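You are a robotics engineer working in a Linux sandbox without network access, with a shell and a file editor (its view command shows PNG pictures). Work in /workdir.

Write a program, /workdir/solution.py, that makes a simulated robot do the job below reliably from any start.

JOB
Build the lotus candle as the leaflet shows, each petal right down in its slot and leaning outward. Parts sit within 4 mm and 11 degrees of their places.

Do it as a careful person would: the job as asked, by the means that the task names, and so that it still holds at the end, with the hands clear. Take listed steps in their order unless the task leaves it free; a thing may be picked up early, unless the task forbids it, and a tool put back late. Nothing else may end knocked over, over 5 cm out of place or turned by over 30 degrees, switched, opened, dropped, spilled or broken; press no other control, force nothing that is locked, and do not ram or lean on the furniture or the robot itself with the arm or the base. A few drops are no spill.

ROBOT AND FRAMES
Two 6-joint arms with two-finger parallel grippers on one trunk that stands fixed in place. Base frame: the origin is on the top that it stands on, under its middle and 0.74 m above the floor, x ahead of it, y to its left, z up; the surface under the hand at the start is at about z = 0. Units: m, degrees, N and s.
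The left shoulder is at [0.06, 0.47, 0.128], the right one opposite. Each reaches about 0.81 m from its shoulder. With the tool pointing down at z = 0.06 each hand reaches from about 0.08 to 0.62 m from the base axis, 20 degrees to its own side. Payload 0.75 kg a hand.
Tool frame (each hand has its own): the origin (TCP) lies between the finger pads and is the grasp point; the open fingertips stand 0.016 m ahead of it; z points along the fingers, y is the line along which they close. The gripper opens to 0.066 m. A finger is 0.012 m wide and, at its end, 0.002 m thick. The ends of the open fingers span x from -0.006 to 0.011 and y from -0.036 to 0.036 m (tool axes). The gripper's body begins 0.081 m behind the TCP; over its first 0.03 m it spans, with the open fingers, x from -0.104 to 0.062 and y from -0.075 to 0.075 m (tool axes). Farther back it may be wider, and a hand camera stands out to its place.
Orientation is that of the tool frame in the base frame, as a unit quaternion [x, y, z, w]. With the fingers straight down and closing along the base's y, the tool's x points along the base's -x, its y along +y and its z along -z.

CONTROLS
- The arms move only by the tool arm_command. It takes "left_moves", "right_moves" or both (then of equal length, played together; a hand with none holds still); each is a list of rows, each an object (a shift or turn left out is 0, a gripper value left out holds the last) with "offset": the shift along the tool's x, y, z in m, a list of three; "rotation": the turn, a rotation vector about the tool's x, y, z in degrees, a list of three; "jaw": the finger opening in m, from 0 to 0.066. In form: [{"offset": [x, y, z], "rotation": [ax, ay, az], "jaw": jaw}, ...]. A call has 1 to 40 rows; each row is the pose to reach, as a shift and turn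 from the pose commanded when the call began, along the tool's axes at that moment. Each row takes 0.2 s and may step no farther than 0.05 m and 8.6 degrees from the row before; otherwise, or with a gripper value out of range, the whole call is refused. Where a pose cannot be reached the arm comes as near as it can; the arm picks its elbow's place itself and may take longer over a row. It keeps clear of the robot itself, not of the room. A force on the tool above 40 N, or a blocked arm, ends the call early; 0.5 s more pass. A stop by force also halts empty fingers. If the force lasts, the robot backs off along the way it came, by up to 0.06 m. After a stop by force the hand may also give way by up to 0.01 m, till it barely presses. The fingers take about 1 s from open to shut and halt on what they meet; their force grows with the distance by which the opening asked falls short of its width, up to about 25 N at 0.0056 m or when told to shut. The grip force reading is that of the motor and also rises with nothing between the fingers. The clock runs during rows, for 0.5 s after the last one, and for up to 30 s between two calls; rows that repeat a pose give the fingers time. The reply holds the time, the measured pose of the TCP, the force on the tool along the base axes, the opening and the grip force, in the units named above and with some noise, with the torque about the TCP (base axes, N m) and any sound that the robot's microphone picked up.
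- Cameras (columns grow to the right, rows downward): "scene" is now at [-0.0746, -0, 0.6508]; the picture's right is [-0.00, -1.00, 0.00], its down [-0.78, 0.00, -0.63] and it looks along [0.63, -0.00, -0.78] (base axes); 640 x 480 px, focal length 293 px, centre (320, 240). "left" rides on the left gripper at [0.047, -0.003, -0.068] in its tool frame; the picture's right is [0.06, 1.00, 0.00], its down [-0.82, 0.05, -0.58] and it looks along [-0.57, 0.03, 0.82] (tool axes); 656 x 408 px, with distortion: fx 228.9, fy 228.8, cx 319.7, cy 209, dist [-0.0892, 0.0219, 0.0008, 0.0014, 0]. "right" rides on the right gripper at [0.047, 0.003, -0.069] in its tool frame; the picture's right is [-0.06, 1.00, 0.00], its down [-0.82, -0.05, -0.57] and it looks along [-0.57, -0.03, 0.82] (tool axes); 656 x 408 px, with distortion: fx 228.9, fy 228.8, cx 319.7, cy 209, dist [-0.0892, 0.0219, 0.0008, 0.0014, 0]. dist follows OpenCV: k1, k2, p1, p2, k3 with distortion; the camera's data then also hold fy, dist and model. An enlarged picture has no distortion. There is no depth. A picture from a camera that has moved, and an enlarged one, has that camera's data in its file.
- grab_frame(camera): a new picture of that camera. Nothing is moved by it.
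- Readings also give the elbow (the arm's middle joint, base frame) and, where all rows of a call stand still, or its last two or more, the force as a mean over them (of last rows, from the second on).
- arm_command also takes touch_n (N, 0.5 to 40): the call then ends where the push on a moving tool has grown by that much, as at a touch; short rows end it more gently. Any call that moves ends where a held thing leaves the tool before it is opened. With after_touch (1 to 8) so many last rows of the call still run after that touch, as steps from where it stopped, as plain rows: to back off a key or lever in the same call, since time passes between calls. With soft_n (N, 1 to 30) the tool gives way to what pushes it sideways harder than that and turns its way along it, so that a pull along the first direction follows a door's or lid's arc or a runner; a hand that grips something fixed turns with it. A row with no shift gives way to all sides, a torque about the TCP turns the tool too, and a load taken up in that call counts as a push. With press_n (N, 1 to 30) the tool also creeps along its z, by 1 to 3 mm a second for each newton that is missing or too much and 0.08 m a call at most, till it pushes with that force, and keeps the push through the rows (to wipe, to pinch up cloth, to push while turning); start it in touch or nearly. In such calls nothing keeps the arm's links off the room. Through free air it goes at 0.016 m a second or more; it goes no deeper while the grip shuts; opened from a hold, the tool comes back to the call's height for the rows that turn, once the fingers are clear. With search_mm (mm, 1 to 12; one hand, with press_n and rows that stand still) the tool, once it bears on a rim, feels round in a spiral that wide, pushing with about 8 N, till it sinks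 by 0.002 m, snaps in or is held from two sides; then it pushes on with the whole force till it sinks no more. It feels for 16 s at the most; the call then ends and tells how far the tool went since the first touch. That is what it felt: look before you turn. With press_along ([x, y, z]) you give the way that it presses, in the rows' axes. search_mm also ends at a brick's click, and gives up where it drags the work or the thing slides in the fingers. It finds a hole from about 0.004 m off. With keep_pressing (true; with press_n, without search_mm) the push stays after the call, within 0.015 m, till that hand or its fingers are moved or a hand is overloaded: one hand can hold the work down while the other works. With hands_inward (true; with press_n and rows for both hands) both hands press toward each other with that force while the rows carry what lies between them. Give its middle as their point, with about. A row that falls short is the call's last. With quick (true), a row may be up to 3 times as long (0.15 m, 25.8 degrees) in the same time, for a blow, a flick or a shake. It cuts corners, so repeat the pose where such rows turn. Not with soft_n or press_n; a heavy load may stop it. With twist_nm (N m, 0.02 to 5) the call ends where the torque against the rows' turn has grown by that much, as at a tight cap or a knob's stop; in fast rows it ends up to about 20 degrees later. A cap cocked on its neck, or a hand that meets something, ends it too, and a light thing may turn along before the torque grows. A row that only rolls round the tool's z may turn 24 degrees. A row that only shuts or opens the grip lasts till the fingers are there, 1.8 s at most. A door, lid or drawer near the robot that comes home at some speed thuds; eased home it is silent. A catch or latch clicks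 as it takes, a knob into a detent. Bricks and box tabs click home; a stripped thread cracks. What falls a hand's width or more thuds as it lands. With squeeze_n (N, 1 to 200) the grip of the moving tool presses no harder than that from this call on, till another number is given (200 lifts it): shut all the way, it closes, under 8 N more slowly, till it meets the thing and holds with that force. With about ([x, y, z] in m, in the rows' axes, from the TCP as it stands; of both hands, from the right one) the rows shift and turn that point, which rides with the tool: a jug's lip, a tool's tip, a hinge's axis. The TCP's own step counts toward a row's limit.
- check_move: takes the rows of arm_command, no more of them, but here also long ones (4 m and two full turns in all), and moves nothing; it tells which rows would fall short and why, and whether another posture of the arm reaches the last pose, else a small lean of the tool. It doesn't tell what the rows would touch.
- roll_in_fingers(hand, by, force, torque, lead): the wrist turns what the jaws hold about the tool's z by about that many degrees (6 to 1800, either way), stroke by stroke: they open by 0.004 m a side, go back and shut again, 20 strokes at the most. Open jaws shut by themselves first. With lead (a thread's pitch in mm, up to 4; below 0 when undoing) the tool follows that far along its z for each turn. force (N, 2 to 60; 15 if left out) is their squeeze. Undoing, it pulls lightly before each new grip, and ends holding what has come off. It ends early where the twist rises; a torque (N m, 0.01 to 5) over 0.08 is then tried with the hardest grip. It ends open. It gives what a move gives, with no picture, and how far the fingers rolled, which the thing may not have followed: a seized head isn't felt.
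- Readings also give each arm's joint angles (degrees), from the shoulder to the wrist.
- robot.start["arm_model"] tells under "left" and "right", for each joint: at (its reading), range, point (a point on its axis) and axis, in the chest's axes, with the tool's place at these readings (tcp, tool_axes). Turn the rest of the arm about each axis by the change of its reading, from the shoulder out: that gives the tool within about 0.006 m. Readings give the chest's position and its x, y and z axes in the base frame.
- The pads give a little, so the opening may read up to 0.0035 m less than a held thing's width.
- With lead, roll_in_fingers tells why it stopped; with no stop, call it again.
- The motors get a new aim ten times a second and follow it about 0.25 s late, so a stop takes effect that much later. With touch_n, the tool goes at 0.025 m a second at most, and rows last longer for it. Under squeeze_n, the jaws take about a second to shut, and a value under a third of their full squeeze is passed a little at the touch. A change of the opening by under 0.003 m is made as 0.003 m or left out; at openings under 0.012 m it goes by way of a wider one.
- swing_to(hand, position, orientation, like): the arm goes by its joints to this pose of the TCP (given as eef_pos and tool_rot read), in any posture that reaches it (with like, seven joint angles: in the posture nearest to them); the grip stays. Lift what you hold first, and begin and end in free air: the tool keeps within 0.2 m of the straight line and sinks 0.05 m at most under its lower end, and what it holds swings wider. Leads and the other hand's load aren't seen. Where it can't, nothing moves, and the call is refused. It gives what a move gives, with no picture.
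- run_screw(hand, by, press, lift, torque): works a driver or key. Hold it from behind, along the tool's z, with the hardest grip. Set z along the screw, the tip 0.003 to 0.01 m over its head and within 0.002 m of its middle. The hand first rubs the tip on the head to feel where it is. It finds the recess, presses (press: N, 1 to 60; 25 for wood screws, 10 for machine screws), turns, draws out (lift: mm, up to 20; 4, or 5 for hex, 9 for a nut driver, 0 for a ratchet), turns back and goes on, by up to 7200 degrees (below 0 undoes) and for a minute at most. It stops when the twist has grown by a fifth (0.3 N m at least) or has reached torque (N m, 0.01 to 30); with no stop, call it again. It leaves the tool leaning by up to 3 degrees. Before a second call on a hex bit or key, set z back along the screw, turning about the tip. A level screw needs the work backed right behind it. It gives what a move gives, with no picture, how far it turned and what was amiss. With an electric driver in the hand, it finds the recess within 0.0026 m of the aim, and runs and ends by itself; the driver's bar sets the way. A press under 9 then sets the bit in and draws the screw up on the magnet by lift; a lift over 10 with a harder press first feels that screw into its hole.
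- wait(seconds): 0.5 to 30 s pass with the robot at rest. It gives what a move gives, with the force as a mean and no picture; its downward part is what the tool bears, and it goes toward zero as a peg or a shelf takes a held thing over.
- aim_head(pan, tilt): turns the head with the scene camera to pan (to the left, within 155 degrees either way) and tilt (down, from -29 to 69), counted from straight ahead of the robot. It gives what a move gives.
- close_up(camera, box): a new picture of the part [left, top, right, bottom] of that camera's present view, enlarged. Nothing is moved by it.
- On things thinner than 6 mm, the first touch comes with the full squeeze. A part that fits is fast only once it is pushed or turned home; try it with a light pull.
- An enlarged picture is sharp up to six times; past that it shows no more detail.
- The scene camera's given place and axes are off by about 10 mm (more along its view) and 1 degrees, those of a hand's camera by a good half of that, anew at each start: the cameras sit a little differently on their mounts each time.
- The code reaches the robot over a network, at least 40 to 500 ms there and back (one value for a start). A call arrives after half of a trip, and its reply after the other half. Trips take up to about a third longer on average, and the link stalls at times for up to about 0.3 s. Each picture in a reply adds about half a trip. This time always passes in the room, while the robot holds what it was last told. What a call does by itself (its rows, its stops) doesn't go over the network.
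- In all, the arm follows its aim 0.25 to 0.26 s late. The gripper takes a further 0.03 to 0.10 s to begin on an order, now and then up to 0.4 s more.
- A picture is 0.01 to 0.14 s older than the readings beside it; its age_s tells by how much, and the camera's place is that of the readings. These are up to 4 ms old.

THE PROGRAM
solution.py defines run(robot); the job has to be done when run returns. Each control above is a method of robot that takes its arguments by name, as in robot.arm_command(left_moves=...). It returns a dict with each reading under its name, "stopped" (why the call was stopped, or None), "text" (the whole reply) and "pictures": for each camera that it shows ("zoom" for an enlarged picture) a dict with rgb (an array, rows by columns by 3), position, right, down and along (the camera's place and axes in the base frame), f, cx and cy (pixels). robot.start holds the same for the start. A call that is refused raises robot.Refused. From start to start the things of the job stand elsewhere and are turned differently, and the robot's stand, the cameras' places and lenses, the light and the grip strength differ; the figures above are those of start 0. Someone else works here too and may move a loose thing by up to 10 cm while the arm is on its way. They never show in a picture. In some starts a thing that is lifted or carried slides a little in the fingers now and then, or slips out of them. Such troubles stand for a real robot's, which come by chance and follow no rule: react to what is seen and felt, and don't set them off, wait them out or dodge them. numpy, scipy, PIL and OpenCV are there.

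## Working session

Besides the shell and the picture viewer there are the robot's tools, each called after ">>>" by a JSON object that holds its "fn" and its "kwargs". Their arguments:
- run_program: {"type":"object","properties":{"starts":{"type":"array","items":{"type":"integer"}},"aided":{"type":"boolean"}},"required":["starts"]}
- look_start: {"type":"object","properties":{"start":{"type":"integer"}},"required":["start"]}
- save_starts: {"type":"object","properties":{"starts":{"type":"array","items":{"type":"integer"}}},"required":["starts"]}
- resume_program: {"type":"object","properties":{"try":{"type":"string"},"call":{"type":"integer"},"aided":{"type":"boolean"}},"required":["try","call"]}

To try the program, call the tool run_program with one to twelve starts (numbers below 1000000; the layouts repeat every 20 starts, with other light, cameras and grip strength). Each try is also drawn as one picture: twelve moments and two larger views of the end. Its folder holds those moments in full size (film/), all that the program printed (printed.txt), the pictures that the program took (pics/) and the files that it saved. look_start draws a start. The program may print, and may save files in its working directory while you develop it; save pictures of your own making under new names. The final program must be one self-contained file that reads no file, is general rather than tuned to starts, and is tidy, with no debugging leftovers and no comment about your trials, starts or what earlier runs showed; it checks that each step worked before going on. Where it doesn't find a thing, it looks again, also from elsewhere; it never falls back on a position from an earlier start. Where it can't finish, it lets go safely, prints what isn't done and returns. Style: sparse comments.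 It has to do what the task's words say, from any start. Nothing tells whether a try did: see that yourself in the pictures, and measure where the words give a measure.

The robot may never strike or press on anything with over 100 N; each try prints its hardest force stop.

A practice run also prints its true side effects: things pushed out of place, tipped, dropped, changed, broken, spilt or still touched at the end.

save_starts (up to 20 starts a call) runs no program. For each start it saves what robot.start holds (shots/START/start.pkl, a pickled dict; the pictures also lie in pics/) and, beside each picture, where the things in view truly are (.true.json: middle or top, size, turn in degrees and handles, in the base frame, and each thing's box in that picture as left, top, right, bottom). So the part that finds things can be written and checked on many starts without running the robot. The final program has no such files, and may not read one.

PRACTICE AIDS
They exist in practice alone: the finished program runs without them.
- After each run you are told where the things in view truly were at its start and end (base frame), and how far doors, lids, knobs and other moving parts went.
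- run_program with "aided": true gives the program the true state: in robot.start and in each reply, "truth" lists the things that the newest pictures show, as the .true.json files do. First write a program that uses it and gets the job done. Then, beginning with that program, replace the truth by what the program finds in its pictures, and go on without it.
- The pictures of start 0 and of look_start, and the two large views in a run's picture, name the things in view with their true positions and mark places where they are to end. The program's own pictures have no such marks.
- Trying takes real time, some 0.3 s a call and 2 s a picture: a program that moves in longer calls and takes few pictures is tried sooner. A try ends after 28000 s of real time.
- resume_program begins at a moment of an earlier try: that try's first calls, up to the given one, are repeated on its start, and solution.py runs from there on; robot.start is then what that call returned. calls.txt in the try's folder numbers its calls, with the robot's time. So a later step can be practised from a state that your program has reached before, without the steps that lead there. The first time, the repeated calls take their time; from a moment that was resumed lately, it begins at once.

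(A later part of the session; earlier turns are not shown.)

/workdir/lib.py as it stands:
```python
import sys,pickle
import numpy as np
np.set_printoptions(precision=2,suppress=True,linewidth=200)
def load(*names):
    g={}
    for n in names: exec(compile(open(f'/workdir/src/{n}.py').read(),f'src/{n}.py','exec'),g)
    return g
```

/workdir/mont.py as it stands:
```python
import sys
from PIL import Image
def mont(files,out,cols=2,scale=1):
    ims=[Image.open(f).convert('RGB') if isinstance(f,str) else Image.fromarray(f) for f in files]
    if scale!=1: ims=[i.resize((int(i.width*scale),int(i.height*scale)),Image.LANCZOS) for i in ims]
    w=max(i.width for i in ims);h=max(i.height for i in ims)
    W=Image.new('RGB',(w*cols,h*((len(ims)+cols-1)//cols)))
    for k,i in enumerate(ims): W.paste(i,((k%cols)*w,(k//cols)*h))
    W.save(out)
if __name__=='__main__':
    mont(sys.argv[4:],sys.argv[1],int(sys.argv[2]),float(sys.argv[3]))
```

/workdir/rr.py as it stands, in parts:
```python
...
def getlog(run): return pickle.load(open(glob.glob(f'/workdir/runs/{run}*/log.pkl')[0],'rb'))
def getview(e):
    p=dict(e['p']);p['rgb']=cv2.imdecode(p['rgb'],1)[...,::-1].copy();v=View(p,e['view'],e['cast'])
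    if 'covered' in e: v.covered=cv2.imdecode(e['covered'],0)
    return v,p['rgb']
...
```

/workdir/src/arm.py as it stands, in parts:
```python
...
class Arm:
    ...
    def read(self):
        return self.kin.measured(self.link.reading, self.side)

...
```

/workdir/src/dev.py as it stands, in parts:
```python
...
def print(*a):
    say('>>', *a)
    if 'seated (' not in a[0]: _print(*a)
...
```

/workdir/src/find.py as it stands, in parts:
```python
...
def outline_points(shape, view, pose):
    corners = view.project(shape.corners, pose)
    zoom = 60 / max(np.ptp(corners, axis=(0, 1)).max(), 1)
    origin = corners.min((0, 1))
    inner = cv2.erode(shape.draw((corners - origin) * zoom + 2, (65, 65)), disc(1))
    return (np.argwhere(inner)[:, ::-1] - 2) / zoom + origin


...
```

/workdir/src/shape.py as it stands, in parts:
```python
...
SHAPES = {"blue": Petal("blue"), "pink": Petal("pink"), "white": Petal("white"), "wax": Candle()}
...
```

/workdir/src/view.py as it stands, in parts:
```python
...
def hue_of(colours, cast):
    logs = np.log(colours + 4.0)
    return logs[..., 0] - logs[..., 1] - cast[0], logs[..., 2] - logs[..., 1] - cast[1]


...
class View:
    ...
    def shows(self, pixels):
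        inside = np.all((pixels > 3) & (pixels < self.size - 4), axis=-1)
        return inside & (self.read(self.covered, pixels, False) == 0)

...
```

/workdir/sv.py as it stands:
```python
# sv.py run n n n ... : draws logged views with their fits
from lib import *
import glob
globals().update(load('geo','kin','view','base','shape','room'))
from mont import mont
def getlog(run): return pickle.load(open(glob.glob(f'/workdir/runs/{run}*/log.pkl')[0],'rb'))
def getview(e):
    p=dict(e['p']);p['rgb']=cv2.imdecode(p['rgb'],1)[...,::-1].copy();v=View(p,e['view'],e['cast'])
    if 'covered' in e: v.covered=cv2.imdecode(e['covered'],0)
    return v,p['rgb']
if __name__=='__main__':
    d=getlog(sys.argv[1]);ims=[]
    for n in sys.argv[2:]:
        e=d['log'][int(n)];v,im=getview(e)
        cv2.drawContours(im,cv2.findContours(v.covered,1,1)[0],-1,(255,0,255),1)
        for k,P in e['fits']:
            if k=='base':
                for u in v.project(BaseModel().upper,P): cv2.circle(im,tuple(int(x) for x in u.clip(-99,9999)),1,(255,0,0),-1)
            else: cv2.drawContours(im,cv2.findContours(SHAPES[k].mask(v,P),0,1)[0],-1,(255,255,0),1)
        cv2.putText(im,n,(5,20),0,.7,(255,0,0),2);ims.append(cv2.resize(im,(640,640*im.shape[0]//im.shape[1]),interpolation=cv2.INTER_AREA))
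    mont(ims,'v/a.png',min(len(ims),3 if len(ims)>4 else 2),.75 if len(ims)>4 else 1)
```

View /workdir/v/a.png

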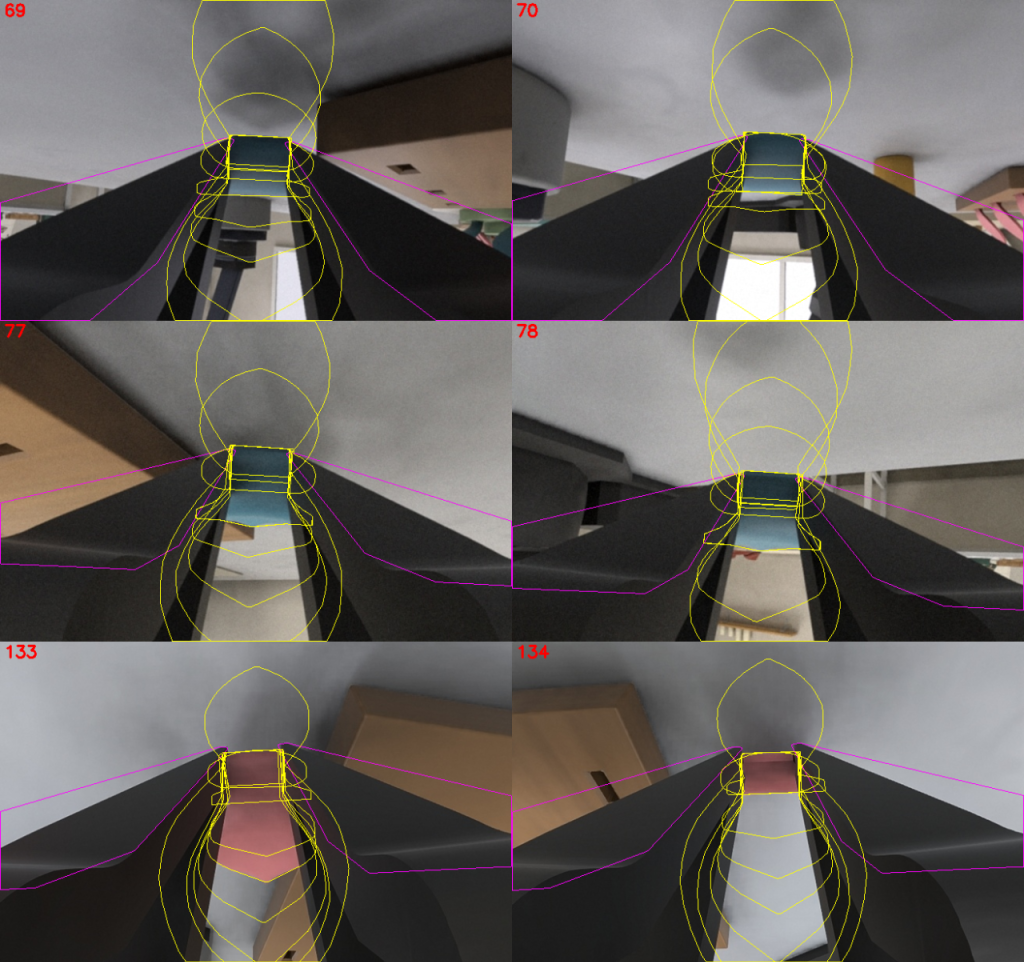

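```bash
cd /workdir; python sv.py 022_start17 152 153 155 156 159 162; grep -n "v15[0-9] \|v16[0-9] \|sits" runs/022_start17/dev.txt | tail -75 | awk '!seen[$4 $5]++ || /sits/' | cut -c1-120 | head -40; python - <<'EOF'
from rr import *
d=getlog('022_start17');print(d['arms']['right'][2],d['arms']['left'][2])
for n in (152,153,155,156,159,162):
    e=d['log'][n];v,im=getview(e);k,P=e['fits'][0];pts=outline_points(SHAPES[k],v,P);pts=pts[v.shows(pts)];c=v.read(v.rgb,pts);a,b=hue_of(c,v.cast)
    print(n,k,np.percentile(c.mean(1),[10,50,90]).round(),np.percentile(a,[10,50,90]).round(3),np.percentile(b,[10,50,90]).round(3))
EOF
```

```text
348:1023.5 #479   v154 base 0.79 n710 [-0.3 -0.0 -0.0|-0.0 0.1 0.0]
349:1026.5 #481   v155 part 0.35 n85 [0.0 -0.3 0.1|0.3 -0.9 0.1]
350:1026.5 #481   v155 part 0.34 n85 [0.2 -0.3 -0.1|0.3 -0.5 0.3]
352:1026.5 #481   v155 part 0.07 n75 [-1.4 1.0 -1.3|4.1 42.1 -2.6]
353:1026.5 #481   v155 part 0.00 n88 [-0.0 0.0 0.0|0.0 -36.0 -0.0]
354:1026.5 #481   v155 part 0.12 n75 [0.9 -0.4 1.2|0.9 67.8 -1.4]
356:1026.5 #481   v155 part 0.14 n80 [2.6 -1.2 0.8|1.5 72.1 2.3]
357:1026.5 #481   v155 part 0.10 n80 [1.5 0.1 0.2|0.2 -79.4 -0.2]
358:1026.5 #481   v155 base 0.90 n125 [0.1 0.1 0.1|0.1 0.1 0.1]
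359:1029.2 #483   v156 part 0.23 n65 [0.3 -0.3 -0.1|-0.0 -0.6 -0.2]
360:1029.2 #483   v156 part 0.21 n65 [0.2 -0.2 -0.2|0.6 -0.4 0.4]
361:1029.2 #483   v156 part 0.24 n65 [0.3 -0.4 0.1|-0.5 -1.6 -1.4]
362:1029.2 #483   v156 part 0.08 n54 [-1.3 1.0 -1.3|4.3 43.5 -2.7]
364:1029.2 #483   v156 part 0.13 n54 [0.6 -0.4 1.0|0.2 65.9 -1.2]
365:1029.2 #483   v156 part 0.01 n61 [-1.1 -0.7 -0.4|0.9 -67.2 -0.0]
368:1029.2 #483   sits True [-0.4 0.5 -0.0|-0.1 0.4 0.0]
370:1032.6 #486   v157 part 0.78 n65 [2.0 0.4 -0.1|0.0 2.9 0.2]
371:1032.6 #486   sits True [-0.2 0.8 0.1|-0.0 3.3 0.3]
374:1042.9 #489   v158 part 1.00 n65 [-0.0 -0.4 -0.9|-0.3 0.1 0.7]
377:1054.8 #494   v159 part 0.26 n84 [-0.9 -0.9 0.0|0.9 -1.8 -0.0]
380:1054.8 #494   v159 part 0.06 n77 [1.1 -1.9 0.2|0.8 47.7 2.5]
385:1054.8 #494   v159 part 0.04 n81 [-0.5 0.1 0.1|-1.0 -96.3 2.2]
386:1054.8 #495   v160 base 0.82 n647 [0.0 -0.2 0.3|-0.1 0.0 0.0]
387:1057.8 #497   v161 part 0.42 n84 [-0.1 -0.9 -0.8|0.9 -0.3 -0.9]
388:1057.8 #497   v161 part 0.41 n84 [0.2 -0.9 -1.1|0.8 0.4 -1.0]
389:1057.8 #497   v161 part 0.47 n84 [-0.4 -0.9 -0.5|1.0 -1.0 -0.6]
391:1057.8 #497   v161 part 0.03 n85 [0.5 -1.2 0.2|-1.6 -29.0 0.1]
392:1057.8 #497   v161 part 0.20 n80 [1.4 -2.2 1.8|0.2 55.9 1.5]
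395:1057.8 #497   v161 part 0.17 n80 [-0.3 -0.3 0.8|0.6 -94.6 3.3]
396:1057.8 #497   v161 base 0.78 n65 [-0.1 -0.2 0.1|-0.0 0.1 0.1]
399:1064.2 #502   v162 part 0.02 n64 [-1.5 -0.2 0.9|-0.1 2.8 1.1]
407:1064.2 #502   sits True [0.3 -0.8 -0.6|0.1 -0.0 -0.0]
409:1068.5 #505   v163 part 0.72 n65 [1.3 0.9 0.6|-0.1 2.7 -0.3]
410:1068.5 #505   sits True [-0.0 0.0 0.2|-0.0 2.7 -0.4]
416:1085.7 #512   v165 part 0.68 n85 [-0.2 1.0 -1.8|-0.7 -1.6 -0.3]
417:1085.7 #513   v166 base 0.75 n752 [0.3 -0.1 0.0|0.1 -0.2 -0.0]
418:1088.6 #515   v167 part 0.60 n85 [0.3 0.0 -0.2|0.1 -0.0 0.4]
419:1088.6 #515   v167 base 0.89 n70 [-0.1 0.1 -0.0|0.1 -0.0 0.1]
420:1095.8 #521   v168 part 0.52 n65 [-0.6 0.0 0.6|0.0 -0.3 -2.2]
421:1095.8 #521   v168 part 0.54 n65 [-0.5 0.0 0.5|-0.0 -0.2 -2.1]
[-0.03 -0.03] [-0.   -0.03]
152 white [ 80.  95. 101.] [0.03 0.05 0.06] [-0.12 -0.1  -0.1 ]
153 white [46. 53. 72.] [0.03 0.06 0.07] [-0.2  -0.17 -0.14]
155 white [52. 60. 75.] [0.04 0.07 0.1 ] [-0.2  -0.17 -0.14]
156 white [48. 58. 67.] [0.05 0.08 0.12] [-0.21 -0.18 -0.16]
159 white [42. 51. 71.] [0.03 0.03 0.06] [-0.18 -0.16 -0.14]
162 white [44. 50. 55.] [0.02 0.06 0.07] [-0.23 -0.2  -0.16]
```

View /workdir/v/a.png

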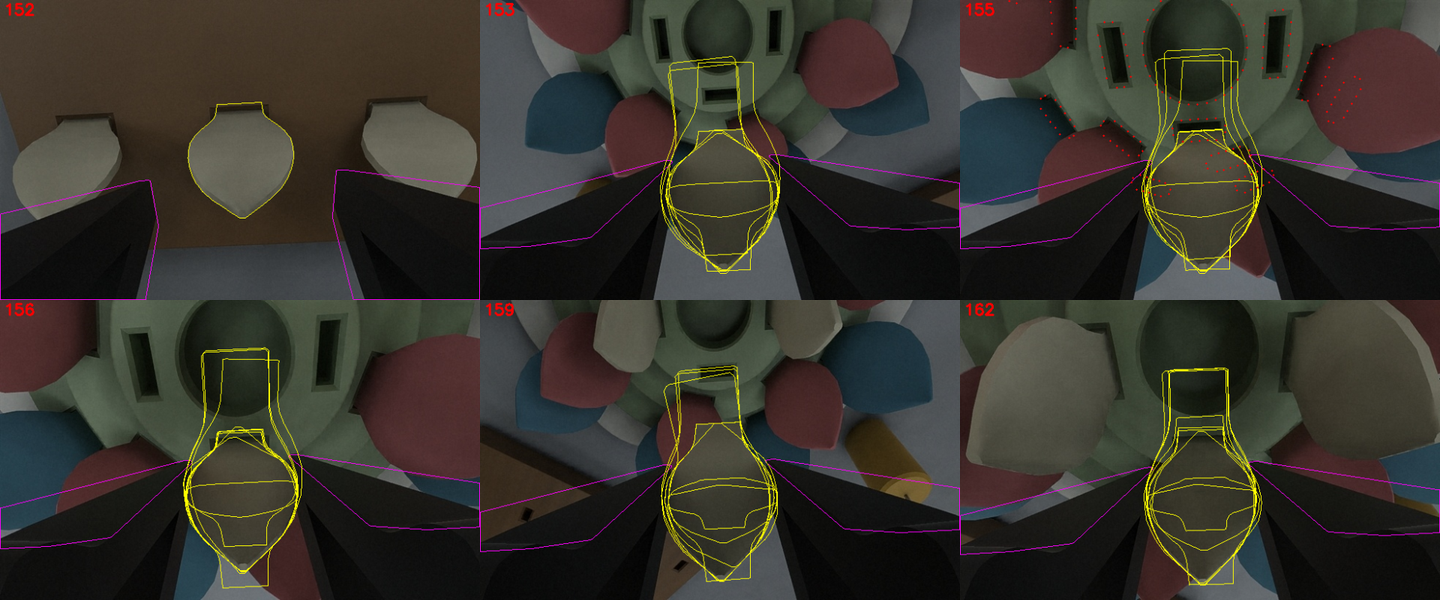

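```bash
cd /workdir && wc -l src/*.py && cat build.sh ed.py
```

```text
   200 src/arm.py
   116 src/base.py
    54 src/calib.py
    93 src/dev.py
   247 src/eyes.py
   198 src/find.py
   103 src/geo.py
   462 src/job.py
    68 src/kin.py
   353 src/plan.py
   156 src/room.py
    81 src/route.py
   178 src/shape.py
   200 src/view.py
     8 src/x1.py
  2517 total
#!/bin/bash
# ./build.sh [dev [extra]]
cd /workdir/src && cat geo.py kin.py view.py base.py shape.py room.py find.py arm.py calib.py plan.py route.py eyes.py job.py ${1:+dev.py} ${2:+$2.py} > ../solution.py && cd .. && python -c "import ast;ast.parse(open('solution.py').read())" && wc -l solution.py
def sub(f,a,b,n=1):
    f='/workdir/src/'+f+'.py';s=open(f).read();assert s.count(a)>=1,(f,a);assert n==0 or s.count(a)==n,(f,a,s.count(a));open(f,'w').write(s.replace(a,b))
def between(f,a,b,new):
    f='/workdir/src/'+f+'.py';s=open(f).read();assert s.count(a)==1,(f,a,s.count(a));i=s.index(a);j=s.index(b,i+1) if b else len(s);open(f,'w').write(s[:i]+new+s[j:])
```

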